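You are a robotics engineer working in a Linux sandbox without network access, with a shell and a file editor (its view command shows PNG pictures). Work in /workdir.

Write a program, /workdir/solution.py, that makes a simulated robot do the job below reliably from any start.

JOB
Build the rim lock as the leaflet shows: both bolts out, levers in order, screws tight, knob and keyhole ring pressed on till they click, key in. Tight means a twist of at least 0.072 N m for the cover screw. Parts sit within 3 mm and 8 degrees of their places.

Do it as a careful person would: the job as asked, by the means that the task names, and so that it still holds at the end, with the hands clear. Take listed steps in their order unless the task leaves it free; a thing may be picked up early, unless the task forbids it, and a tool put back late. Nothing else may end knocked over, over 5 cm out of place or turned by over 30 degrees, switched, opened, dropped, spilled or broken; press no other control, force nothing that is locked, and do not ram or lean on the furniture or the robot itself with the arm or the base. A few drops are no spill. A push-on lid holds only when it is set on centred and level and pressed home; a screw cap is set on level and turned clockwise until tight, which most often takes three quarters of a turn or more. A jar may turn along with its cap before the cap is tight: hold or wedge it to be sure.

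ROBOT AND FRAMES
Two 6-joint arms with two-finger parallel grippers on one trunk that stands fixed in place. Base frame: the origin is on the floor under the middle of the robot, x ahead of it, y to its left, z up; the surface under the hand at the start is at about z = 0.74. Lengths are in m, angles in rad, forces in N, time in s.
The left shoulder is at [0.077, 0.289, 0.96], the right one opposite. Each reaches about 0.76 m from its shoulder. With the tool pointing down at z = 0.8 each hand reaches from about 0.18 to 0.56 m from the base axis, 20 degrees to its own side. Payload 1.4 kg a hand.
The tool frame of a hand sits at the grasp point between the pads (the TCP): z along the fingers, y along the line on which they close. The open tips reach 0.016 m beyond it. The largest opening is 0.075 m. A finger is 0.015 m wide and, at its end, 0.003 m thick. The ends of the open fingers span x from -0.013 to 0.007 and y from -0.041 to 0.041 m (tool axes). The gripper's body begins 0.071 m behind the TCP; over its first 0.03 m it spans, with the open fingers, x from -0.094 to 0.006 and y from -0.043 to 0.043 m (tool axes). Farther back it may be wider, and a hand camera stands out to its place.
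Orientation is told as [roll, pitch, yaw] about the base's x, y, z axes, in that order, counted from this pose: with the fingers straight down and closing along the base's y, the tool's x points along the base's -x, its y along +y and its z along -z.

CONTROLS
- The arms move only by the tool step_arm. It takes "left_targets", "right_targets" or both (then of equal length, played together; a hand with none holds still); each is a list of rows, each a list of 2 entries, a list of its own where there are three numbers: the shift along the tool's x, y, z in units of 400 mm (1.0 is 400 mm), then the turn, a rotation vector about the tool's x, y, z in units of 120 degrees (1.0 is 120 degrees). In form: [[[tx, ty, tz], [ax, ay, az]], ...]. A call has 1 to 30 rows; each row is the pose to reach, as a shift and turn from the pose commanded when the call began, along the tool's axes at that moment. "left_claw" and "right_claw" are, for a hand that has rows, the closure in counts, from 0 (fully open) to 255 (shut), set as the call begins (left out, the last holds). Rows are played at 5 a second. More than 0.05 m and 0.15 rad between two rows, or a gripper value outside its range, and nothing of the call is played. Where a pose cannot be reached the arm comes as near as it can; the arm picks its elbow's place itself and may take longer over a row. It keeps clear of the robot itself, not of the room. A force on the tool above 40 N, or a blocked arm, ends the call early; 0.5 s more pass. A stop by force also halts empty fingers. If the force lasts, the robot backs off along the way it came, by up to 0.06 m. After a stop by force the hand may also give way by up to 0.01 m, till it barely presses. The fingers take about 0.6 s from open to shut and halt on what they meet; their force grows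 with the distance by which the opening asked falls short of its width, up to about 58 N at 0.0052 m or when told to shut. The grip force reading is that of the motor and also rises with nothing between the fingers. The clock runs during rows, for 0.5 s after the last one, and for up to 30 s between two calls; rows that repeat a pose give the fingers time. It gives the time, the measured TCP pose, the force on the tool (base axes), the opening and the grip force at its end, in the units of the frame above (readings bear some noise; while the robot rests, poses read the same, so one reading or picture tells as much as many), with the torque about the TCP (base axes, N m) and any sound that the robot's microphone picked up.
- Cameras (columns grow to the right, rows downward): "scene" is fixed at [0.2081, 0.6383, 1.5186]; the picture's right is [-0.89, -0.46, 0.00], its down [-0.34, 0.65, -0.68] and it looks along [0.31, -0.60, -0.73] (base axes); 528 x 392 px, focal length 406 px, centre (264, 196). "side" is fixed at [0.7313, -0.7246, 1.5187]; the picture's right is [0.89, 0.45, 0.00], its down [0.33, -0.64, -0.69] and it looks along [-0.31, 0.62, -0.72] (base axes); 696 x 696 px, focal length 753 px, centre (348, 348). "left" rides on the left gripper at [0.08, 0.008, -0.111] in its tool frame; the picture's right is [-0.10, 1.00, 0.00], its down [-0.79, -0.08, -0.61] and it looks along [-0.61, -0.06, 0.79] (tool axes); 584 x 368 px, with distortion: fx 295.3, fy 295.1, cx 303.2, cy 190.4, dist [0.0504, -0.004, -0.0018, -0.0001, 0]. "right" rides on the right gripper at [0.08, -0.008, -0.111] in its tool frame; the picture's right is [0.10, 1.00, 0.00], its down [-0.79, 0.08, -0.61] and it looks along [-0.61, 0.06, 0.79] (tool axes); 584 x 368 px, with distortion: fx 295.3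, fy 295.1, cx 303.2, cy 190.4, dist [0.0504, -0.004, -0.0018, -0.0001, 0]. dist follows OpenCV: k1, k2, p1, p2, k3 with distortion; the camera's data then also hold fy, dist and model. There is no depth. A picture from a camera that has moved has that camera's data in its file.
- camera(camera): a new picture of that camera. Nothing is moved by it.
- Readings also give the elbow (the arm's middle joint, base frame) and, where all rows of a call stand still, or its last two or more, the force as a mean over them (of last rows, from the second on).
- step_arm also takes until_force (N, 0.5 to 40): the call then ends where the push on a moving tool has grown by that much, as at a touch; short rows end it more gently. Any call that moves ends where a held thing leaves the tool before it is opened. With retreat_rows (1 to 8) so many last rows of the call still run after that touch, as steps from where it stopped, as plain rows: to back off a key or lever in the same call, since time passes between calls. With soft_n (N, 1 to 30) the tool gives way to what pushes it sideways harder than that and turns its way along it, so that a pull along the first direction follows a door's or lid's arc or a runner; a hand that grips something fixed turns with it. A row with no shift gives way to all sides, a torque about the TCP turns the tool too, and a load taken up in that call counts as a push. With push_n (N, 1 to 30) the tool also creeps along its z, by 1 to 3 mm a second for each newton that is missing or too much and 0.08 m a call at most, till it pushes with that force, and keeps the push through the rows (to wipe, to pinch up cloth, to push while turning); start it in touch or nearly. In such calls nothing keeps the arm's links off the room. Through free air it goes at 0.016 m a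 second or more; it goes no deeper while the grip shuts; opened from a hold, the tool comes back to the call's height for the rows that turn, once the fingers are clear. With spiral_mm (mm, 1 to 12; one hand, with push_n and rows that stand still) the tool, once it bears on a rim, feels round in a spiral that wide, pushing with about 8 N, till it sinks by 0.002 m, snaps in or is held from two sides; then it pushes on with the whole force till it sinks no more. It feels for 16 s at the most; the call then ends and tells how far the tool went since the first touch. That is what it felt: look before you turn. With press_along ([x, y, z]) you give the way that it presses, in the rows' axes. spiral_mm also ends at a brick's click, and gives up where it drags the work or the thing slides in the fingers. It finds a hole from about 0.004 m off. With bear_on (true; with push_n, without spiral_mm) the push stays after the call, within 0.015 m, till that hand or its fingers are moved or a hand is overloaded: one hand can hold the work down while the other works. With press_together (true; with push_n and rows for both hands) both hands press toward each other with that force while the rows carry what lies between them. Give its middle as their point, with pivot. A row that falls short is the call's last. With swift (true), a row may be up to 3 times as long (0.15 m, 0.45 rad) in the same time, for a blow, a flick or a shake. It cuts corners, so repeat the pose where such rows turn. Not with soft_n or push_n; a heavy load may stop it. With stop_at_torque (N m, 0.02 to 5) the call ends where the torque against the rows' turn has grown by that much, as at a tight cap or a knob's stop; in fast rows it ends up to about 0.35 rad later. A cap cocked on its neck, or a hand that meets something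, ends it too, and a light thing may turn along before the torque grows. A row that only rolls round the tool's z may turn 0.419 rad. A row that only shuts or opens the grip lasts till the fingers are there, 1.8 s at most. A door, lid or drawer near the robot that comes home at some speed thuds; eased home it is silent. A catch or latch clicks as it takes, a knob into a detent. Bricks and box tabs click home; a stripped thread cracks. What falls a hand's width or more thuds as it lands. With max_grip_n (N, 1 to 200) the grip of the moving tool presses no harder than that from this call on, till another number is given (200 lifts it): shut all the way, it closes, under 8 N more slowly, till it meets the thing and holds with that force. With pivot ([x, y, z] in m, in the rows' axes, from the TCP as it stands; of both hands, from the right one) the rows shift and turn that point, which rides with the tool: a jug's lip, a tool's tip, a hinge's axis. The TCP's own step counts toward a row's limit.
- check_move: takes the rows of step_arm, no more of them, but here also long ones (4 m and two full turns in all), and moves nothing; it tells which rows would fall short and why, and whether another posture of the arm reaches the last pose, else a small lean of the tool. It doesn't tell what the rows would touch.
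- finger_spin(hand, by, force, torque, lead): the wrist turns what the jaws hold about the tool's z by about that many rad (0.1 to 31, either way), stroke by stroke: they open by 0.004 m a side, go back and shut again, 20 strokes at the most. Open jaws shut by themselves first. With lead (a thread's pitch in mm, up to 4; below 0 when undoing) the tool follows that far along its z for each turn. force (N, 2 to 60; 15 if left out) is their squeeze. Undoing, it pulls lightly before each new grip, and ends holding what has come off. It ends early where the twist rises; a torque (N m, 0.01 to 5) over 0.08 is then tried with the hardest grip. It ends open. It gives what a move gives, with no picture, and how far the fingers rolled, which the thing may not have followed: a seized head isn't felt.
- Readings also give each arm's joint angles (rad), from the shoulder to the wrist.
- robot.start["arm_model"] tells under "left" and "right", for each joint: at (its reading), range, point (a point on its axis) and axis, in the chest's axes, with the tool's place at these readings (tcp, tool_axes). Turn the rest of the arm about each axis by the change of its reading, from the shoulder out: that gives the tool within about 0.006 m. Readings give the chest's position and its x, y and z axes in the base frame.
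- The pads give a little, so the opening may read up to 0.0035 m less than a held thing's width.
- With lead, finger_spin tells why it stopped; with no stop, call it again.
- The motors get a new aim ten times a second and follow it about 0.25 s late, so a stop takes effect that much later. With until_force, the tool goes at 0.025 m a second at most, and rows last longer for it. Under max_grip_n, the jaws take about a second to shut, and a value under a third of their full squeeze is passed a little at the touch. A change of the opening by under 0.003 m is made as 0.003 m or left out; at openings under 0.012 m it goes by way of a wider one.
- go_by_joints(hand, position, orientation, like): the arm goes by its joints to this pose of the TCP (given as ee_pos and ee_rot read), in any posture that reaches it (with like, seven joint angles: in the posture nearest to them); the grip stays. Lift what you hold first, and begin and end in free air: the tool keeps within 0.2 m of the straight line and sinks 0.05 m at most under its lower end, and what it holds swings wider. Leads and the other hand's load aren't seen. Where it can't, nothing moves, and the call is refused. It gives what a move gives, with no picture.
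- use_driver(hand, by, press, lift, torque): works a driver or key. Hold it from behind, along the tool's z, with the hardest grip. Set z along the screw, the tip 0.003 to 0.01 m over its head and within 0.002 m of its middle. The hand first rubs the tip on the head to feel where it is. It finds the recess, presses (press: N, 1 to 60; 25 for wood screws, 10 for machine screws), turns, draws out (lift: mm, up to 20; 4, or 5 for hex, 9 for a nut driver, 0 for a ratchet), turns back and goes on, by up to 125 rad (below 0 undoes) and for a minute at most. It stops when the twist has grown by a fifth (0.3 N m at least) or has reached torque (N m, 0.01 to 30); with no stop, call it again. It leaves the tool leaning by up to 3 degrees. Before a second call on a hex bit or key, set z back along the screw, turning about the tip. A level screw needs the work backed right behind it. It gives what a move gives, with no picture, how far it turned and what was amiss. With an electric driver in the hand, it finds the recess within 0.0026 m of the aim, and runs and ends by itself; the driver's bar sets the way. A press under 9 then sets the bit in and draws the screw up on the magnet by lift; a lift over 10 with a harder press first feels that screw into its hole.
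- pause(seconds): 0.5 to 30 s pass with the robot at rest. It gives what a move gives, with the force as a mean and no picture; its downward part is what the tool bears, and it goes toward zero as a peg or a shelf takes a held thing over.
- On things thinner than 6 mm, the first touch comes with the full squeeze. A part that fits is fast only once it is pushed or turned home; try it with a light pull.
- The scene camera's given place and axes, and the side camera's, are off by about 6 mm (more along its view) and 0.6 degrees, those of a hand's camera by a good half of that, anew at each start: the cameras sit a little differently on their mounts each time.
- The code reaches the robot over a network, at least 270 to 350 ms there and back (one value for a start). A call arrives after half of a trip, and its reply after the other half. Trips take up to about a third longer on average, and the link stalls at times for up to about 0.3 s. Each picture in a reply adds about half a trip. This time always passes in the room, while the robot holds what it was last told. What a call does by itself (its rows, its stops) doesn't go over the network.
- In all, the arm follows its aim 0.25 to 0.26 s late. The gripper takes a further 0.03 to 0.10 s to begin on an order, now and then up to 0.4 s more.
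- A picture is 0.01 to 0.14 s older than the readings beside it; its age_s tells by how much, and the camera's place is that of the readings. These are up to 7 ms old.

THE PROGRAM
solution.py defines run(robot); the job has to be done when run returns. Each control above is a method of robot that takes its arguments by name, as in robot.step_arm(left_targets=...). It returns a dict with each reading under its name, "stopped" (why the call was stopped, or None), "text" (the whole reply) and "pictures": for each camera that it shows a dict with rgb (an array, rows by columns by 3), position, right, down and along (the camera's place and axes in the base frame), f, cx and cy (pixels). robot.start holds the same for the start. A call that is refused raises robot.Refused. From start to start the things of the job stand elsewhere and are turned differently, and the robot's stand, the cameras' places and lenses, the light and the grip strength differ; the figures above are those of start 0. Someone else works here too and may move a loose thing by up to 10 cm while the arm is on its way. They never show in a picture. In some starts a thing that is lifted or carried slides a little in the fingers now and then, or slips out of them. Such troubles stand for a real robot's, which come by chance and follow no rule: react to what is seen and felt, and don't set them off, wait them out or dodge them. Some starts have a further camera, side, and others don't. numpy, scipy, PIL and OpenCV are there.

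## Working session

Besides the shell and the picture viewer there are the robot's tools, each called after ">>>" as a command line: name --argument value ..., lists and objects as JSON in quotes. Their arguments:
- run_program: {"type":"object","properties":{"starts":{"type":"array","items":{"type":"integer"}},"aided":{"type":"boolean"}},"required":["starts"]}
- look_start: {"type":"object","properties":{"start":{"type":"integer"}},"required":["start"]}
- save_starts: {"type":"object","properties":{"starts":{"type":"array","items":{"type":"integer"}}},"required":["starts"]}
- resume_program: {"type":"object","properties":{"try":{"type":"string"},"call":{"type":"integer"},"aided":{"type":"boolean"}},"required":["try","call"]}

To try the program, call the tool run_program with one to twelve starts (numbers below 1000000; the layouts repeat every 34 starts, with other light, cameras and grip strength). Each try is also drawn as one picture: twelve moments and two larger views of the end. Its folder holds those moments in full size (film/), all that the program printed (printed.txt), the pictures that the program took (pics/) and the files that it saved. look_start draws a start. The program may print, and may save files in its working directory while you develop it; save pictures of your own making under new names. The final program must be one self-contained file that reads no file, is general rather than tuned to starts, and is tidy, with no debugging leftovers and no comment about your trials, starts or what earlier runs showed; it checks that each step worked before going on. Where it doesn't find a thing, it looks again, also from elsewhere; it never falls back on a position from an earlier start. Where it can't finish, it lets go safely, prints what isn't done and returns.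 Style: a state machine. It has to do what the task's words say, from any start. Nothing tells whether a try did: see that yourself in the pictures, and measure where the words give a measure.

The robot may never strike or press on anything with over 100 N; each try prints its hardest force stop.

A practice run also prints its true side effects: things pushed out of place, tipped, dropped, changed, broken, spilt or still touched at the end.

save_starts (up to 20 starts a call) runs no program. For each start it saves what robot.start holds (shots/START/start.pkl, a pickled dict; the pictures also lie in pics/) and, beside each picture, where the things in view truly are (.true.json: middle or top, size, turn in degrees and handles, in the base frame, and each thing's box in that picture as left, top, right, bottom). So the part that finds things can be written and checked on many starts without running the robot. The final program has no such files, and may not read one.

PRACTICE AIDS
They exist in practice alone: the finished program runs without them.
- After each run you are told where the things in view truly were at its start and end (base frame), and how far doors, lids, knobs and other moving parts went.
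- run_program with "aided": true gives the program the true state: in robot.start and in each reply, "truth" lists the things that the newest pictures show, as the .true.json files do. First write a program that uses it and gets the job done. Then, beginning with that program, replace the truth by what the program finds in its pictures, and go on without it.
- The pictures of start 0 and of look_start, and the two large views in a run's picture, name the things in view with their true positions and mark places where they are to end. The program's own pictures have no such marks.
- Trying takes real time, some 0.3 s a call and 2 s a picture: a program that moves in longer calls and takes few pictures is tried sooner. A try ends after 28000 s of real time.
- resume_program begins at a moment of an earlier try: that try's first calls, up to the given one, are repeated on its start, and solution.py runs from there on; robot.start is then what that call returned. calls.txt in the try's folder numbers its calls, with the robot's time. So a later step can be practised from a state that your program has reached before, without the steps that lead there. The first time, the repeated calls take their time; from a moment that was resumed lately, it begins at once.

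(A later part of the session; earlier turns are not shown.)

```bash
cd /workdir && awk '/== choose knob/{f=1} f' runs/054_start157/log.txt | grep -v "force\|<step_arm" | cut -c1-220 | head -120
```

```text
1059 2847.4 == choose knob (real 6122 s, cpu 227 s, 318 MB)
1059 2847.4    plan left cost 12.5 width 41.3 at [754.6 57.2 764.2] tilt 65° relay to [275.0 -314.4 740.0]
1059 2847.4 == pick knob (real 6123 s, cpu 228 s, 318 MB)
1061 2859.8     travel right 12.4 s [1.5 0.5 1.5][-0.4 0.0 0.3]
1062 2861.7     opening left 55.3 -> 55.0 tool went [-1.3 -0.3 0.3]
1064 2870.8     travel left 9.1 s [1.7 -0.3 5.4][0.1 -0.1 -0.2]
1066 2872.2    track v[1066] KNOB score 0.49 moved [1.5 2.3 -0.6][-0.1 0.1 0.1]
1067 2875.6       ease  [0.8 -2.7 2.3][-0.0 -0.1 -0.2]
1069 2876.9    track v[1069] KNOB score 0.40 moved [1.2 -1.5 -0.2][-0.1 0.1 -0.1]
1070 2880.7       ease onward [0.1 -2.7 0.8][0.1 -0.2 -0.0]
1071 2884.0       ease onward [0.1 -3.3 1.8][-0.1 -0.1 -0.2]
1072 2887.2       ease onward [-0.0 -2.1 1.2][0.0 0.1 -0.0]
1072 2887.2     landed in 3 [-0.1 -0.6 0.4][0.0 0.1 -0.0]
1073 2889.1     opening left 0.0 -> 26.8 tool went [3.1 -1.6 7.3]
1073 2889.1 SETBACK pick knob Setback('the fingers missed the knob')
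1073 2889.1 == recover knob (real 6146 s, cpu 229 s, 318 MB)
1075 2891.8     opening left 30.8 -> 30.8 tool went [1.3 -0.8 2.6]
1076 2893.4 == find knob (real 6149 s, cpu 229 s, 318 MB)
1077 2895.3     opening left 75.0 -> 74.6 tool went [-0.8 0.0 -1.5]
1079 2908.3     travel left 13.0 s [0.8 -0.0 -1.6][-0.2 0.0 0.4]
1082 2916.4     travel left 6.7 s [0.8 -3.5 2.9][-0.1 -0.1 -0.3]
1084 2917.7    suspects [786.0 25.4] [518.0 103.4] [524.0 201.4] [820.0 427.4] last [757.3 58.0 764.1]
1084 2917.7    EXAMINE [786.0 25.4 752.0]
1085 2921.3     travel left 3.6 s [0.3 -0.0 -2.1][-0.1 0.2 0.2]
1088 2927.1     travel left 4.4 s [0.3 -1.1 -0.3][-0.1 0.0 -0.1]
1090 2928.4    CONVINCING knob score 0.63 agreement 0.65
1090 2928.4    fits 0.63 0.63 0.63 0.63 0.63 0.63 0.18 0.18 0.63 0.43 0.33 0.33 0.44 views [1081, 1084, 1087, 1090] -> True [('0.62', '[767.7 40.0 759.2]', [-0.85, -0.22, 0.47])]
1090 2928.4 == choose knob (real 6172 s, cpu 232 s, 318 MB)
1090 2928.4    plan left cost 21.5 width 0.0 at [767.7 40.0 759.2] tilt 67° drag [-47.6 27.5 0.0]
1090 2928.4 == drag knob (real 6174 s, cpu 234 s, 318 MB)
1091 2935.8     opening left 0.0 -> 0.0 tool went [0.0 0.1 0.5]
1092 2942.7     travel left 6.9 s [0.7 -4.7 4.9][0.1 -0.0 -0.3]
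1094 2944.1    track v[1094] KNOB score 0.44 moved [-0.8 0.9 -0.7][1.6 0.5 1.5]
1098 2952.2 == find knob (real 6188 s, cpu 234 s, 318 MB)
1099 2954.2     opening left 75.0 -> 75.0 tool went [1.7 -0.8 4.4]
1100 2960.8     travel left 6.6 s [-0.3 -3.5 -1.2][-0.1 0.2 -0.1]
1103 2968.9     travel left 6.7 s [0.6 -0.7 -1.8][-0.3 0.4 0.3]
1105 2970.3    suspects [782.0 22.9] [820.0 428.9] last [719.3 68.4 758.5]
1105 2970.3    EXAMINE [782.0 22.9 752.0]
1106 2975.7     travel left 5.4 s [-0.1 -3.0 2.2][0.2 -0.1 -0.4]
1109 2982.3     travel left 5.3 s [0.9 0.1 -1.9][0.0 0.3 -0.3]
1111 2983.6    CONVINCING knob score 0.62 agreement 0.57
1111 2983.6    fits 0.62 0.62 0.62 0.62 0.41 0.42 0.20 0.20 0.62 0.40 0.39 0.39 0.40 views [1102, 1105, 1108, 1111] -> True [('0.58', '[763.9 39.4 759.5]', [-0.05, 0.88, 0.48])]
1111 2983.6 == choose knob (real 6210 s, cpu 239 s, 318 MB)
1111 2983.6    plan left cost 53.5 width 0.0 at [763.9 39.4 759.5] tilt 67° drag [-55.0 0.0 0.0]
1111 2983.6 == drag knob (real 6212 s, cpu 241 s, 318 MB)
1112 2991.8     opening left 0.0 -> 0.0 tool went [-0.6 -0.3 1.9]
1113 2998.7     travel left 6.9 s [-0.7 -5.2 2.9][0.0 0.2 -0.4]
1115 3000.1    track v[1115] KNOB score 0.41 moved [-1.2 0.3 -0.2][1.1 -0.5 1.6]
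1119 3008.3 == find knob (real 6226 s, cpu 241 s, 318 MB)
1120 3010.4     opening left 75.0 -> 75.0 tool went [3.4 -1.0 10.0]
1121 3016.8     travel left 6.4 s [1.0 -4.4 -0.3][-0.1 0.1 -0.2]
1124 3025.0     travel left 6.8 s [1.2 0.5 -0.6][-0.3 0.2 0.3]
1126 3026.3    suspects [778.0 22.0] [520.0 102.0] [820.0 428.0] last [707.6 39.7 759.3]
1126 3026.3    EXAMINE [778.0 22.0 752.0]
1127 3031.7     travel left 5.4 s [-0.3 -2.8 1.6][0.2 -0.1 -0.2]
1130 3038.3     travel left 5.3 s [1.4 -1.7 0.1][-0.0 0.2 -0.2]
1132 3039.7    CONVINCING knob score 0.62 agreement 0.65
1132 3039.7    fits 0.62 0.62 0.61 0.62 0.62 0.62 0.18 0.17 0.62 0.39 0.38 0.38 0.40 views [1123, 1126, 1129, 1132] -> True [('0.54', '[761.5 36.9 759.2]', [-0.8, -0.39, 0.45])]
1132 3039.7 == choose knob (real 6249 s, cpu 246 s, 318 MB)
1132 3039.7    plan left cost 24.3 width 0.0 at [761.5 36.9 759.2] tilt 59° drag [-77.9 45.0 0.0]
1132 3039.7 == drag knob (real 6252 s, cpu 248 s, 318 MB)
1133 3048.4     opening left 0.0 -> 0.0 tool went [-0.2 0.0 0.4]
1134 3054.2     travel left 5.8 s [-0.6 -3.8 3.1][0.2 0.1 -0.6]
1136 3055.5    track v[1136] KNOB score 0.61 moved [-1.0 -0.1 -0.1][6.3 10.5 8.7]
1136 3055.5 SETBACK drag knob Setback("a pose is out of the left arm's reach")
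1136 3055.5 == recover knob (real 6260 s, cpu 249 s, 318 MB)
1138 3058.8     opening left 4.0 -> 4.0 tool went [0.5 -0.1 1.3]
1139 3060.4 == find knob (real 6262 s, cpu 249 s, 318 MB)
1140 3062.5     opening left 75.0 -> 74.8 tool went [-0.5 -0.7 -0.5]
1143 3077.7     travel left 15.2 s [0.8 -0.5 -1.5][-0.2 0.1 0.5]
1146 3085.8     travel left 6.8 s [-0.5 -3.1 0.7][0.1 -0.1 -0.5]
1148 3087.2    suspects [778.0 20.8] [520.0 100.8] last [760.5 36.8 759.0]
1148 3087.2    EXAMINE [778.0 20.8 752.0]
1149 3091.7     travel left 4.5 s [-0.4 1.3 -4.0][0.1 0.5 0.4]
1152 3098.3     travel left 5.3 s [0.7 0.0 -1.5][0.1 0.4 -0.1]
1154 3099.6    CONVINCING knob score 0.62 agreement 0.65
1154 3099.6    fits 0.62 0.62 0.62 0.62 0.62 0.34 0.22 0.22 0.62 0.38 0.39 0.38 0.37 0.62 views [1145, 1148, 1151, 1154] -> True [('0.50', '[761.0 36.5 759.4]', [-0.88, -0.15, 0.45])]
1154 3099.6 == choose knob (real 6288 s, cpu 253 s, 318 MB)
1154 3099.6    plan left cost 26.4 width 0.0 at [761.0 36.5 759.4] tilt 65° drag [-77.9 45.0 0.0]
1154 3099.6 == drag knob (real 6290 s, cpu 255 s, 318 MB)
1155 3107.7     opening left 0.0 -> 0.0 tool went [0.1 -0.3 0.4]
1156 3114.4     travel left 6.7 s [-1.0 -6.9 4.7][-0.2 0.2 -0.3]
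1158 3115.8    track v[1158] KNOB score 0.54 moved [1.0 -0.1 -1.6][-0.1 0.8 3.4]
1162 3125.6 == find knob (real 6305 s, cpu 255 s, 318 MB)
1163 3127.7     opening left 75.0 -> 74.8 tool went [-0.8 0.6 -0.6]
1164 3133.3     travel left 5.6 s [1.1 -0.2 -2.6][-0.1 0.2 -0.0]
1167 3141.4     travel left 6.8 s [1.6 -3.1 5.9][0.1 -0.3 -0.3]
1169 3142.7    suspects [778.0 23.0] [520.0 101.0] last [684.0 81.4 757.9]
1169 3142.7    EXAMINE [778.0 23.0 752.0]
1170 3147.3     travel left 4.6 s [1.0 0.3 -2.0][0.1 0.4 0.3]
1173 3153.9     travel left 5.2 s [1.3 -0.5 -2.3][0.1 0.3 -0.2]
1175 3155.3    CONVINCING knob score 0.61 agreement 0.62
1175 3155.3    fits 0.61 0.61 0.61 0.61 0.43 0.61 0.21 0.21 0.61 0.38 0.35 0.35 0.39 views [1166, 1169, 1172, 1175] -> True [('0.49', '[760.3 37.1 759.9]', [0.36, 0.82, 0.44])]
1175 3155.3 == choose knob (real 6327 s, cpu 260 s, 318 MB)
1175 3155.3    plan left cost 29.9 width 0.0 at [760.3 37.1 759.9] tilt 65° drag [-77.9 45.0 0.0]
1175 3155.3 == drag knob (real 6329 s, cpu 262 s, 318 MB)
1176 3163.2     opening left 0.0 -> 0.0 tool went [-0.2 -0.0 2.5]
1177 3169.3     travel left 6.1 s [-1.0 -5.1 1.0][0.2 0.1 -0.4]
1179 3170.7    track v[1179] KNOB score 0.44 moved [-0.9 0.4 -0.6][0.9 0.3 1.7]
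1183 3180.1 == find knob (real 6342 s, cpu 262 s, 318 MB)
1184 3182.1     opening left 75.0 -> 75.0 tool went [0.3 0.1 0.4]
1187 3197.8     travel left 15.7 s [1.1 -0.4 0.4][-0.1 -0.1 0.2]
1190 3205.8     travel left 6.7 s [1.1 -3.1 1.7][0.0 -0.2 -0.4]
1192 3207.2    suspects [778.0 20.9] [518.0 100.9] last [681.5 82.5 759.3]
1192 3207.2    EXAMINE [778.0 20.9 752.0]
1193 3211.7     travel left 4.5 s [0.6 0.0 -1.5][0.0 0.3 0.5]
1196 3218.3     travel left 5.3 s [0.2 -0.2 -2.1][-0.1 0.6 -0.3]
1198 3219.6    CONVINCING knob score 0.61 agreement 0.65
1198 3219.6    fits 0.62 0.62 0.61 0.61 0.62 0.62 0.24 0.24 0.62 0.36 0.40 0.40 0.35 views [1189, 1192, 1195, 1198] -> True [('0.50', '[760.3 36.5 759.7]', [-0.86, -0.26, 0.44])]
1198 3219.6 == choose knob (real 6369 s, cpu 266 s, 318 MB)
1198 3219.6    plan left cost 30.4 width 0.0 at [760.3 36.5 759.7] tilt 65° drag [-77.9 45.0 0.0]
1198 3219.6 == drag knob (real 6370 s, cpu 268 s, 318 MB)
1199 3227.4     opening left 0.0 -> 0.0 tool went [0.3 -0.2 0.8]
1200 3234.2     travel left 6.8 s [0.1 -5.0 4.1][-0.2 -0.2 -0.3]
1202 3235.6    track v[1202] KNOB score 0.53 moved [2.0 0.5 -2.0][-0.7 0.6 3.3]
1206 3245.2 == find knob (real 6384 s, cpu 269 s, 318 MB)
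1207 3247.3     opening left 75.0 -> 75.0 tool went [-0.3 -0.3 0.3]
1208 3252.8     travel left 5.5 s [1.4 0.5 -1.4][0.0 0.5 -0.1]
1211 3260.9     travel left 6.7 s [0.3 -3.3 2.6][0.1 -0.1 -0.7]
```

```bash
cd /workdir && export OMP_NUM_THREADS=1; sed -n 579,692p runs/054_start149/log.txt | grep -v "force \[" | cut -c1-200 | head -75; cat tools/multi.py
```

```text
 674 1837.8 == choose first screw (real 2427 s, cpu 248 s, 322 MB)
 674 1837.8    plan left cost 4.2 width 8.8 at [660.0 463.3 744.0] tilt 38° direct
 674 1837.8 == pick first screw (real 2428 s, cpu 248 s, 322 MB)
 676 1849.6     travel right 11.8 s [0.3 1.0 -0.0][0.1 0.3 0.5]
 677 1851.5     opening left 24.3 -> 24.6 tool went [-2.1 0.0 -0.1]
 678 1855.9     travel left 4.4 s [-2.5 1.1 1.6][-0.2 0.5 -0.2]
 680 1857.3    track v[680] SCREW score 0.49 moved [-1.8 -0.8 -0.4][-0.0 0.0 0.2]
 681 1861.0       ease  [-0.7 -0.2 -0.1][-0.0 -0.0 0.1]
 683 1862.4    track v[683] SCREW score 0.52 moved [-2.1 -0.1 -0.5][-0.0 0.0 -0.3]
 684 1866.3       ease onward [-2.6 -0.9 -0.6][-0.0 0.3 0.0]
 685 1869.7       ease onward [-2.6 -0.8 -0.6][-0.0 0.3 -0.1]
 686 1873.0       ease onward [-1.5 0.1 -0.4][0.1 0.3 0.0]
 686 1873.0     landed in 3 [-0.1 0.5 -1.6][0.1 0.3 0.0]
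 687 1876.7     opening left 0.0 -> 0.0 tool went [1.5 0.3 0.6]
 688 1878.4     opening left 0.0 -> 0.0 tool went [-0.1 -0.0 -0.1]
 688 1878.4 SETBACK pick first screw Setback('the fingers missed the first screw')
 688 1878.4 == recover first screw (real 2452 s, cpu 249 s, 322 MB)
 690 1881.5     opening left 4.0 -> 3.8 tool went [-0.4 -0.1 -0.2]
 691 1883.3 == find first screw (real 2455 s, cpu 249 s, 322 MB)
 691 1883.3    EXAMINE [656.1 462.4 743.5]
 692 1885.4     opening left 75.0 -> 74.6 tool went [-0.4 -0.1 -0.1]
 693 1891.7     travel left 6.3 s [-0.3 -1.4 0.8][0.1 -0.0 -0.1]
 697 1905.1     travel left 12.1 s [-0.2 1.1 0.3][-0.1 0.1 0.4]
 699 1906.5    CONVINCING first screw score 0.32 agreement 0.56
 699 1906.5    fits 0.32 0.32 0.24 0.21 0.22 0.18 0.22 0.22 0.33 0.24 0.18 0.18 0.25 0.14 0.25 views [695, 699] -> True [('0.36', '[667.6 465.5 745.9]', [0.85, -0.18, 0.5])]
 699 1906.5 == choose first screw (real 2474 s, cpu 253 s, 322 MB)
 699 1906.5    plan left cost 4.3 width 8.8 at [667.6 465.5 744.0] tilt 38° direct
 699 1906.5 == pick first screw (real 2474 s, cpu 253 s, 322 MB)
 700 1912.8     opening left 24.3 -> 24.0 tool went [0.4 -0.4 -0.1]
 701 1919.1     travel left 6.3 s [-1.1 -2.1 -2.7][0.1 0.6 -0.3]
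 703 1920.5    track v[703] SCREW score 0.47 moved [-4.7 -0.8 -0.4][-0.2 0.3 -1.9]
 704 1924.2       ease  [-0.8 0.7 -0.1][-0.0 0.1 -0.1]
 706 1925.6    track v[706] SCREW score 0.52 moved [-1.0 0.1 -0.3][-0.0 0.0 -0.2]
 707 1929.5       ease onward [-2.9 -0.6 -0.9][-0.1 0.3 0.1]
 708 1932.8       ease onward [-2.0 -1.3 -0.6][0.1 0.2 -0.0]
 708 1932.8     landed in 2 [-1.1 -1.1 -1.4][0.1 0.2 -0.0]
 709 1936.5     opening left 0.0 -> 0.0 tool went [0.4 1.2 -2.2]
 710 1938.3     opening left 0.0 -> 0.0 tool went [-0.1 0.0 -0.0]
 710 1938.3 SETBACK pick first screw Setback('the fingers missed the first screw')
 710 1938.3 == recover first screw (real 2493 s, cpu 253 s, 322 MB)
 712 1941.3     opening left 4.0 -> 3.8 tool went [-0.0 -0.2 -0.1]
 713 1943.0 == find first screw (real 2496 s, cpu 253 s, 322 MB)
 713 1943.0    EXAMINE [661.8 464.7 743.7]
 714 1945.2     opening left 75.0 -> 74.6 tool went [-1.5 -0.8 -0.0]
 715 1951.3     travel left 6.1 s [-0.0 -2.1 -1.4][0.3 0.0 -0.2]
 719 1964.5     travel left 11.8 s [-1.2 1.8 -1.5][-0.2 0.0 0.4]
 721 1965.9    CONVINCING first screw score 0.32 agreement 0.52
 721 1965.9    fits 0.31 0.28 0.22 0.21 0.20 0.20 0.21 0.21 0.32 0.29 0.18 0.18 0.29 0.14 0.28 views [717, 721] -> True [('0.32', '[672.8 469.8 745.9]', [0.7, -0.58, 0.43])]
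 721 1965.9 == choose first screw (real 2513 s, cpu 257 s, 322 MB)
 721 1965.9    plan left cost 5.2 width 8.8 at [672.8 469.8 744.0] tilt 38° direct
 721 1965.9 == pick first screw (real 2514 s, cpu 258 s, 322 MB)
 722 1972.3     opening left 24.3 -> 24.6 tool went [0.2 -0.2 0.1]
 723 1978.6     travel left 6.3 s [-0.3 -1.6 -2.2][0.0 0.4 -0.2]
 725 1980.0    track v[725] SCREW score 0.49 moved [-6.2 -0.8 -0.5][-0.3 0.5 1.5]
 726 1983.6       ease  [0.4 -1.3 0.7][-0.0 0.0 -0.1]
 728 1984.9    track v[728] SCREW score 0.51 moved [-0.5 -1.4 -0.2][-0.0 0.1 0.4]
 729 1988.9       ease onward [-1.8 -0.4 -0.2][-0.2 0.4 0.1]
 730 1992.1       ease onward [-2.2 -0.0 -0.7][0.1 0.3 0.1]
 730 1992.1     landed in 2 [-1.7 0.1 -1.4][0.1 0.3 0.1]
 731 1995.9     opening left 0.0 -> 0.0 tool went [2.0 0.9 1.0]
 732 1997.6     opening left 0.0 -> 0.0 tool went [0.0 0.1 -0.1]
 732 1997.6 SETBACK pick first screw Setback('the fingers missed the first screw')
 732 1997.6 == recover first screw (real 2532 s, cpu 258 s, 322 MB)
 734 2000.5     opening left 4.0 -> 3.8 tool went [-0.0 -0.0 0.1]
 735 2002.3 == find first screw (real 2535 s, cpu 258 s, 322 MB)
 735 2002.3    EXAMINE [666.1 467.6 743.8]
 736 2004.4     opening left 75.0 -> 74.9 tool went [-0.6 -0.5 -0.7]
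 737 2010.5     travel left 6.1 s [-0.4 -1.5 -0.9][0.1 0.1 -0.4]
 740 2017.3     travel left 5.3 s [-1.1 1.4 -0.9][-0.1 0.3 0.5]
 742 2018.8    CONVINCING first screw score 0.33 agreement 0.70
 742 2018.8    fits 0.32 0.32 0.28 0.34 0.28 0.28 0.32 0.33 0.26 0.26 0.33 0.27 0.33 views [739, 742] -> True [('0.29', '[676.6 473.5 744.3]', [-0.96, 0.13, 0.24])]
 742 2018.8 == choose first screw (real 2549 s, cpu 261 s, 322 MB)
 742 2018.8    plan left cost 5.0 width 8.8 at [676.6 473.5 744.0] tilt 38° direct
 742 2018.8 == pick first screw (real 2550 s, cpu 262 s, 322 MB)
 743 2025.2     opening left 24.3 -> 24.3 tool went [0.3 0.1 1.0]
import sys; sys.path.insert(0,'/workdir/tools'); sys.path.insert(0,'/workdir')
import ev, cv2, numpy as np, os
ims=[]
for a in sys.argv[2:]:
    run,p=a.split('/',1); ev.show(run,[p],size=int(sys.argv[1]),cols=1); im=cv2.imread('/tmp/a.png'); S=int(sys.argv[1]); c=np.zeros((S,S,3),np.uint8); h,w=min(S,im.shape[0]),min(S,im.shape[1]); c[:h,:w]=im[:h,:w]; cv2.putText(c,run[-7:],(2,S-6),0,.5,(0,255,255)); ims.append(c)
n=1600//S
while len(ims)%n and len(ims)>n: ims.append(np.zeros_like(ims[0]))
cv2.imwrite('/tmp/a.png',np.vstack([np.hstack(ims[i:i+n]) for i in range(0,len(ims),n)]))
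```

```bash
cd /workdir && sed -n 46,374p src/f_arm.py
```

```text
class Uncharted:
    """What is taken for granted about the bench until it has been surveyed."""
    HEADROOM = 90

    def roof(self, points):
        return TABLE + 35

    def leaflet_gap(self, points):
        return LEAFLET_FOOT + LEAFLET_SLOPE * (points[..., 2] - TABLE) - points[..., 0]


class Arm:
    """Moves one hand in true coordinates and takes its pictures.

    The motors' readings are off by a constant angle and a little sag at each joint, and the
    camera and the shoulder sit a little off their mounts. `errors` holds all that once it has
    been measured. The first joint also has some play, which is kept track of as it turns.
    """
    SAFE_HEIGHT = TABLE + 125
    LAG = np.array([2.5, 3.5, 6.5, 6.5, 2.8, 3.0]) / 1000          # of each joint behind its aim while it turns
    FINAL_LAG = np.array([4.0, 5.3, 2.2, 3.3, 2.8, 3.0]) / 1000    # and when it has come to rest
    SHAKE = np.outer([1, -0.85, 0.7, -0.55, 0.4, -0.25, 0.1, 0], [8, 12, -11, 16, 12, 14]) / 1000
    ERROR_DOUBT = np.r_[np.radians([2.0] * 6), 5e-5, 8e-5, 2e-4, 2e-4, sigmas(0.8, 0.3), sigmas(5, 0.7)]
    PLAY, FOLDED = 0.0015, np.radians(-30)
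    STIFFNESS = np.array([80, 80, 80, 10, 10, 10]) * 1000.0
    ATTITUDES = [turn(Z, yaw) @ turn(Y, -tilt) @ turn(X, lean) @ HAND_DOWN
                 for yaw in range(-165, 180, 15) for tilt in (-20, -10, 0, 10, 20, 30) for lean in (-15, 0, 15)]

    def __init__(self, robot, side):
        self.robot, self.side = robot, side
        self.sign = 1 if side == "left" else -1
        self.linkage = Linkage(robot.start["arm_model"][side], np.array(robot.start["chest position"]))
        self.swing, self.play_taken, self.clicked = 0.0, 0.0, False
        self.take(robot.start)
        self.lose_aim()
        self.mount = inv(self.reading) @ camera_pose(robot.start["pictures"][side])
        self.balance = colour_balance(robot.start["pictures"][side]["rgb"])
        self.errors = np.zeros(len(self.ERROR_DOUBT))
        self.unload()
        self.ground = Uncharted()

    def take(self, reply):
        """Keeps the readings of a reply."""
        orientation = Rotation.from_euler("xyz", reply[f"{self.side}_ee_rot"]).as_matrix() @ HAND_DOWN
        reading = pose(np.array(reply[f"{self.side}_ee_pos"]) * 1000, orientation)
        swing = self.linkage.joints(reading)[0]
        self.swing, self.play_taken = swing, np.clip(self.play_taken + self.swing - swing, -self.PLAY, self.PLAY)
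        self.reading = nudged(reading, np.r_[0, 0, 0, Z * self.play_taken], self.linkage.base)
        self.opening = reply[f"{self.side}_opening"] * 1000
        self.clicked |= bool(re.search("heard:.*(snap|click)", reply["text"]))
        self.reply = reply

    # ---- readings and true poses

    def camera(self, reading, errors):
        joints = self.linkage.joints(reading)
        frames = self.linkage.frames(joints)
        weight = apply(reading, (-44, 0, -110))
        levers = [np.cross(f[:3, k], f[:3, 3] - weight)[2] for f, k in zip(frames[1:5], Linkage.AXES[1:5])]
        joints += errors[:6] + np.r_[0, errors[6:10] * levers, 0]
        camera = self.linkage.tool(joints) @ self.mount @ pose(errors[10:13], rot(errors[13:16]))
        return nudged(camera, errors[16:], self.linkage.base)

    def true_pose(self, reading):
        return self.camera(reading, self.errors) @ inv(self.mount)

    @property
    def tool(self):
        return self.true_pose(self.reading)

    def rough_joints(self, tools):
        shoulder = nudged(pose(), self.errors[16:], self.linkage.base)
        mount = self.mount @ pose(self.errors[10:13], rot(self.errors[13:16]))
        return self.linkage.joints(inv(shoulder) @ tools @ self.mount @ inv(mount)) - self.errors[:6]

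    def leeway(self, tools):
        return self.linkage.leeway(self.rough_joints(tools))

    def drawn_in(self, tool):
        """A pose, or one a little nearer to the shoulder if the arm is too short for it."""
        inward = unit((self.linkage.base - tool[:3, 3]) * (1, 1, 0))
        nearer = (shifted(tool, by * inward) for by in range(16))
        return next((near for near in nearer if self.rough_joints(near)[2] > self.linkage.STRETCHED + 0.02), tool)

    def reading_for(self, tool):
        tool = self.drawn_in(tool)
        if self.leeway(tool) < -3:
            raise Setback(f"a pose is out of the {self.side} arm's reach")
        reading = self.linkage.tool(self.rough_joints(tool))
        return reading @ inv(self.true_pose(reading)) @ tool

    # ---- moves

    def lose_aim(self):
        self.aim, self.aim_known = self.reading, False

    def try_play(self, aims, **options):
        """Commands a row of poses, given as the motors read them, and tells whether it was played to its end."""
        for chunk in np.array_split(np.array(aims), (len(aims) - 1) // 30 + 1):
            rows = [[list(s[:3, 3] / 400), list(np.degrees(rotvec(s[:3, :3])) / 120)] for s in inv(self.aim) @ chunk]
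            self.take(self.robot.step_arm(**{f"{self.side}_targets": rows}, **options))
            self.aim = chunk[-1]
            if self.reply["stopped"] or "out of reach" in self.reply["text"]:
                self.lose_aim()
                return False
        return True

    def play(self, aims, **options):
        if not self.try_play(aims, **options):
            raise Setback(self.reply["stopped"] or f"the {self.side} hand fell short of a pose")

    def compliance(self, tool, point=TIPS):
        """By how much each joint's aim has to lead for every newton that a point of the tool presses down."""
        frames = self.linkage.frames(self.rough_joints(self.drawn_in(tool)) + self.errors[:6])
        arms = [np.cross(apply(frames[-1], point) - f[:3, 3], f[:3, k])[2] for f, k in zip(frames, Linkage.AXES)]
        return np.nan_to_num(arms) / self.STIFFNESS

    def droop(self, tool):
        """By how much the load pulls each joint down."""
        return self.weight * self.compliance(tool, self.load.mean(0)) if self.weight else 0.0

    def aims_for(self, tools, forces=0.0, point=TIPS, lag=LAG):
        """Aims that take the hand from the first of some poses through the others, pressing down with some forces.

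        Each leads its pose by as much as friction, the load and the force hold the joints back.
        """
        joints, lags = self.linkage.joints(np.array([self.reading_for(tool) for tool in tools])), [np.zeros(6)]
        for turned in np.nan_to_num(np.diff(joints, axis=0)):
            lags.append(np.clip(lags[-1] + 2 * turned, -lag, lag))
        leads = np.array(lags) - self.droop(tools[-1]) + np.outer(forces, self.compliance(tools[-1], point))
        return list(self.linkage.tool(joints + leads)[1:])

    def move(self, target, stride=15.0, force=0.0):
        self.follow(self.aims_for(glide(self.tool, target, stride, True), force))

    def rock(self, aims, onward=0.0):
        """Plays aims that swing to and fro and die away, which centres the first joint in its play till it turns onward."""
        self.play(glide(self.aim, aims[0], 15.0) + aims[1:])
        self.play_taken = -onward
        self.take(self.reply)

    def ease(self, target, *onward, force=0.0):
        """Goes to a pose, shakes the friction out of the joints there, and goes on through some further poses."""
        tools = [target, *onward]
        first, last = (self.linkage.joints(self.reading_for(tool)) for tool in (target, tools[-1]))
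        shake = self.linkage.tool(first - self.droop(target) + np.r_[self.SHAKE[-1:], self.SHAKE])
        forces = force * np.linspace(0, 1, len(tools)) ** 4
        self.rock([*shake, *self.aims_for(tools, forces, lag=self.FINAL_LAG)], last[0] - first[0])

    def land(self, target, way, height, look_again=None):
        """Comes straight down on a pose, and again if the fingertips end too far off. They may stop short on the table."""
        short = max(TABLE + 1.3 - apply(target, hand_points(self.opening))[:, 2].min(), 0)
        lead = np.zeros(3)
        for attempt in range(6):
            goal = shifted(target, lead - min(2 * short, 2) * Z)
            self.ease(*glide(shifted(goal, height * way), goal, 4.0, True))
            miss = twist_between(self.tool, target, TIPS)[:3]
            miss[2] = min(miss[2] + short, 0) if short else miss[2]
            harmless = 0.4 * (miss @ target[:3, 1]) * target[:3, 1]
            if np.linalg.norm((miss - harmless) / (1.3, 1.3, 0.8)) < 1 + attempt / 5 or np.linalg.norm(miss) > 10:
                break
            if look_again and miss[2] < -2.5:    # a finger may be standing on the part
                target = look_again()
            else:
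                lead = np.clip(lead + 0.3 * miss, -1.5, 1.5)
        if np.linalg.norm(miss) > 4:
            raise Setback(f"something is in the way of the {self.side} hand")

    def press(self):
        """Presses straight down, harder and harder, till something clicks or the robot will press no more."""
        start, compliance = self.aim, self.compliance(self.tool)
        for force in (6, 10, 14, 18, 22, 26, 30, 33, 40):
            aim = self.linkage.tool(self.linkage.joints(start) + compliance * force)
            if not self.try_play(glide(self.aim, aim, 6.0) + [aim] * 2):
                return
            if self.clicked:
                break
        self.play(glide(self.aim, start, 10.0))

    def drag(self, by):
        """Bears lightly on what the fingertips touch, and draws it along."""
        start = self.tool
        self.move(start, force=3.0)
        self.move(shifted(start, by), 5.0, 3.0)
        self.move(shifted(self.tool, 20 * Z))

    def outline(self, joints):
        """Where the points of the hand and of its load truly are at some joint angles."""
        return apply(self.true_pose(self.linkage.tool(joints)), np.vstack([hand_points(self.opening), self.load]))

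    def lifted(self, joints, rise, back):
        """Joint angles with the tool that much higher and nearer. At its limits the arm draws in and the wrist gives way."""
        inward = -turn(Z, np.degrees(joints[0])) @ X
        options = self.linkage.joints(np.array([shifted(self.linkage.tool(joints), Z * rise + inward * (back + by))
                                                for by in np.linspace(0, rise, 8)]))
        bent = np.nan_to_num(options[:, 2], nan=-np.pi) > min(joints[2], self.linkage.STRETCHED + 0.06) - 1e-6
        chosen = options[bent.argmax()] if bent.any() else joints
        return np.clip(chosen, self.linkage.limits[:, 0] + 0.02, self.linkage.limits[:, 1] - 0.02)

    def route(self, start, end, level):
        """Joint angles for the way up, across and down. The hand and its load cross above a level, clear of the leaflet."""
        def climb(joints, back=0.0):
            rise = max(0.0, level - self.outline(joints)[:, 2].min())
            return [self.lifted(joints, by, back) for by in np.linspace(0, rise, int(rise / 20) + 2)]

        def leaflet_gap(way):
            return min(self.ground.leaflet_gap(self.outline(joints)).min() for joints in way)

        up, down = climb(start), climb(end)
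        sweep = np.linspace(up[-1], down[-1], int(np.abs(down[-1] - up[-1]).max() / 0.09) + 2)
        for back in range(0, 200, 30):
            across = [climb(joints, back)[-1] for joints in sweep]
            if leaflet_gap(across) > min(20, leaflet_gap([up[-1], down[-1]]) - 4):
                break
        return up, across, down[::-1]

    def travel(self, target):
        """Goes to a pose in free air, no higher than it takes to clear what lies beneath the way."""
        start, end = self.linkage.joints(self.reading), self.linkage.joints(self.reading_for(target))
        points = np.vstack([self.outline(joints) for joints in self.route(start, end, self.SAFE_HEIGHT)[1]])
        spare = (points[:, 2] - self.ground.roof(points)).min() - self.ground.HEADROOM
        up, across, down = self.route(start, end, self.SAFE_HEIGHT - max(spare, 0))
        if not self.aim_known:
            self.follow(self.linkage.tool(np.array(up)))
            self.regain_aim()
            up = up[-1:]
        self.follow(self.linkage.tool(np.array([*up[1:], *across, *down]) - self.droop(target)))

    def unload(self):
        self.load, self.weight = np.zeros((0, 3)), 0.0

    def follow(self, poses):
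        self.play([aim for a, b in zip([self.aim, *poses], poses) for aim in glide(a, b, 40.0)])

    def regain_aim(self):
        """Commands an absolute pose, so that the relative rows count from a known one."""
        angles = Rotation.from_matrix(self.aim[:3, :3] @ HAND_DOWN).as_euler("xyz")
        self.take(self.robot.go_by_joints(hand=self.side, position=list(self.aim[:3, 3] / 1000),
                                          orientation=list(angles)))
        self.aim_known = True

    def set_opening(self, width, force=200):
        claw = int(np.clip(round(255 * (1 - width / WIDEST)), 0, 255))
        for play in (self.try_play, self.play):
            if play([self.aim] * (4 if force > 8 else 8), max_grip_n=force, **{f"{self.side}_claw": claw}):
                break

    def open_wide(self):
        if self.opening < WIDEST - 1:
            self.set_opening(WIDEST)

    def withdraw(self):
        """Lets go of whatever the fingers may have caught, and takes them back and up as far as that can be done."""
        self.unload()
        self.try_play(glide(self.aim, self.reading))
        self.set_opening(self.opening + 4)
        self.try_play(glide(self.aim, shifted(self.reading, 30 * way_in(self.reading)), 8.0))

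    @property
    def rest(self):
        return pose((230, self.sign * 400, 960), turn(Z, self.sign * 20) @ HAND_DOWN)

    @property
    def parked(self):
        return np.linalg.norm((self.tool - self.rest)[:3, 3]) < 40

    def park(self):
        if not self.parked:
            self.travel(self.rest)

    # ---- pictures

    def place(self, view):
        """Sets the camera's pose, its colours and the hand's shapes of a picture by the present calibration."""
        view.camera, view.balance = self.camera(view.reading, self.errors), self.balance
        view.hand = [(shape, inv(self.mount) @ where) for shape, where in view.shapes]

    def look(self):
        self.take(self.robot.pause(seconds=0.5))
        view = View(self.robot.camera(camera=self.side)["pictures"][self.side])
        view.arm, view.reading, view.shapes = self, self.reading, hand_shapes(self.opening)
        self.place(view)
        return view

    def find_eye(self, pictures):
        """Measures where the camera sits on the hand, from the mean of some pictures of the open fingers."""
        hand = pose(Z * 2 * TABLE)
        view = View(dict(pictures[0], rgb=np.mean([picture["rgb"] for picture in pictures], axis=0)), hand @ self.mount)
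        match = Match([view], open_jaws(self.sign))
        jaws = match.search(hand, view.camera, steps(9, 0.6), steps(9, 0.6), steps(15, 1.5), [0], [0], [0])
        jaws = match.refine(jaws, view.camera, sigmas(4, 0.2), (2.5, 2, 1.5, 1, 0.7, 0.7, 0.7))
        self.mount = inv(jaws) @ view.camera

    def vantages(self, spot, distances):
        """Reachable poses from which the camera has a spot in plain sight, and how poor each view is."""
        sight = self.mount[:3, :3] @ unit(np.array([0, -0.27, 1]))
        tools = np.array([pose(spot - r @ (self.mount[:3, 3] + sight * d), r) for d in distances for r in self.ATTITUDES])
        slants = np.degrees(np.arccos(-tools[:, 2, :3] @ sight))
        flaws = np.maximum(slants, 22) + np.repeat(distances, len(self.ATTITUDES)) / 8 - min(distances) / 8
        ok = ((self.leeway(tools) > 5) & (self.rough_joints(tools)[:, 1] > self.FOLDED)
              & past_platform(spot - 10 * X, (tools @ self.mount)[:, :3, 3]))
        points = apply_each(tools[ok], hand_points(WIDEST)[::3])
        ok[ok] = ((points[..., 2] > self.ground.roof(points) + 35) & (self.ground.leaflet_gap(points) > 15)
                  & (platform_gap(points) > 25)).all(1)
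        return tools[ok], flaws[ok]

    def effort(self, tools):
        """Degrees by which the busiest joint has to turn to get to each pose."""
        return np.degrees(np.abs(self.rough_joints(tools) - self.linkage.joints(self.reading)).max(-1))

    def look_at(self, spot, distances):
        tools, flaws = self.vantages(spot, distances)
        if not len(tools):
            raise Setback(f"the {self.side} camera cannot be brought to a place")
        self.travel(tools[np.argmin(flaws + 0.25 * self.effort(tools))])
        return self.look()

    def stereo(self, spot, tools, flaws):
        """How poor the best pair of some vantages is that see a spot from well apart, and that pair."""
        if not len(tools):
            return np.inf, []
        sights = unit(apply_each(tools, self.mount[None, :3, 3])[:, 0] - spot)
        some = np.argsort(flaws + 0.05 * self.effort(tools))[:400]
        apart = np.degrees(np.arccos(np.clip(sights[some] @ sights[some].T, -1, 1)))
        joints = np.degrees(self.rough_joints(tools[some]))
        costs = (flaws[some, None] + flaws[some] + 1.5 * np.maximum(32 - apart, 0)
                 + 0.05 * np.abs(joints[:, None] - joints).max(-1))
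        return costs.min(), tools[some[list(np.unravel_index(costs.argmin(), costs.shape))]]
```

```bash
cd /workdir && export OMP_NUM_THREADS=1; rm -f /tmp/a.png; timeout 200 python3 tools/multi.py 400 054_start149/680:SCREW 054_start149/683:SCREW 054_start149/695:SCREW 054_start149/699:SCREW 054_start149/703:SCREW 054_start149/706:SCREW 054_start149/728:SCREW 054_start149/721:SCREW; grep -n "track v" runs/054_start149/log.txt | sed -n '/SCREW/p' | tail -24 | cut -c1-130
```

```text
585: 680 1857.3    track v[680] SCREW score 0.49 moved [-1.8 -0.8 -0.4][-0.0 0.0 0.2]
587: 683 1862.4    track v[683] SCREW score 0.52 moved [-2.1 -0.1 -0.5][-0.0 0.0 -0.3]
609: 703 1920.5    track v[703] SCREW score 0.47 moved [-4.7 -0.8 -0.4][-0.2 0.3 -1.9]
611: 706 1925.6    track v[706] SCREW score 0.52 moved [-1.0 0.1 -0.3][-0.0 0.0 -0.2]
632: 725 1980.0    track v[725] SCREW score 0.49 moved [-6.2 -0.8 -0.5][-0.3 0.5 1.5]
634: 728 1984.9    track v[728] SCREW score 0.51 moved [-0.5 -1.4 -0.2][-0.0 0.1 0.4]
655: 746 2030.4    track v[746] SCREW score 0.43 moved [-2.5 -1.6 -0.4][-0.2 0.4 2.6]
657: 749 2035.4    track v[749] SCREW score 0.47 moved [-0.2 -0.9 -0.2][-0.0 0.1 -0.4]
681: 770 2092.8    track v[770] SCREW score 0.51 moved [-6.3 3.9 -0.2][0.3 0.5 4.2]
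684: 774 2099.5    track v[774] SCREW score 0.58 moved [-1.7 0.6 -0.9][-0.0 -0.0 -0.5]
799: 999 2694.0    track v[999] SCREW score 0.49 moved [-3.8 2.6 -0.5][0.2 0.2 6.3]
802:1003 2700.8    track v[1003] SCREW score 0.58 moved [-2.0 0.9 -1.1][-0.0 -0.0 -0.0]
823:1022 2751.9    track v[1022] SCREW score 0.48 moved [-2.9 1.9 -0.7][-0.0 -0.0 0.5]
826:1026 2758.7    track v[1026] SCREW score 0.58 moved [-2.4 2.2 -1.2][-0.0 -0.1 0.0]
941:1248 3357.3    track v[1248] SCREW score 0.50 moved [-5.2 3.6 -0.3][0.2 0.3 5.7]
944:1252 3364.5    track v[1252] SCREW score 0.57 moved [-1.7 0.6 -0.9][-0.0 -0.0 -0.4]
1127:1598 4329.7    track v[1598] SCREW score 0.50 moved [-5.9 3.5 -0.2][0.3 0.4 3.8]
1130:1602 4336.4    track v[1602] SCREW score 0.58 moved [-1.8 0.3 -0.8][-0.0 -0.0 -0.0]
1244:1831 4944.6    track v[1831] SCREW score 0.50 moved [-5.1 3.2 -0.2][0.2 0.4 4.3]
1247:1835 4951.6    track v[1835] SCREW score 0.57 moved [-1.8 0.1 -0.8][-0.0 -0.0 0.1]
1413:2143 5769.2    track v[2143] SCREW score 0.51 moved [-5.3 3.2 -0.2][0.2 0.4 2.0]
1416:2147 5776.1    track v[2147] SCREW score 0.57 moved [-1.2 1.0 -0.9][-0.0 -0.0 -0.5]Traceback (most recent call last):
  File "/workdir/tools/multi.py", line 5, in <module>
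    run,p=a.split('/',1); ev.show(run,[p],size=int(sys.argv[1]),cols=1); im=cv2.imread('/tmp/a.png'); S=int(sys.argv[1]); c=np.zeros((S,S,3),np.uint8); h,w=min(S,im.shape[0]),min(S,im.shape[1]); c[:h,:w]=im[:h,:w]; cv2.putText(c,run[-7:],(2,S-6),0,.5,(0,255,255)); ims.append(c)
                          ~~~~~~~^^^^^^^^^^^^^^^^^^^^^^^^^^^^^^^^^^^^^^
  File "/workdir/tools/ev.py", line 35, in show
    f=next(f for f in fs if f.name==rest[0]); box=v.project(apply(f.found,f.shape.skin)); box=np.clip(box,0,[583,367]); pad=22
StopIteration
```

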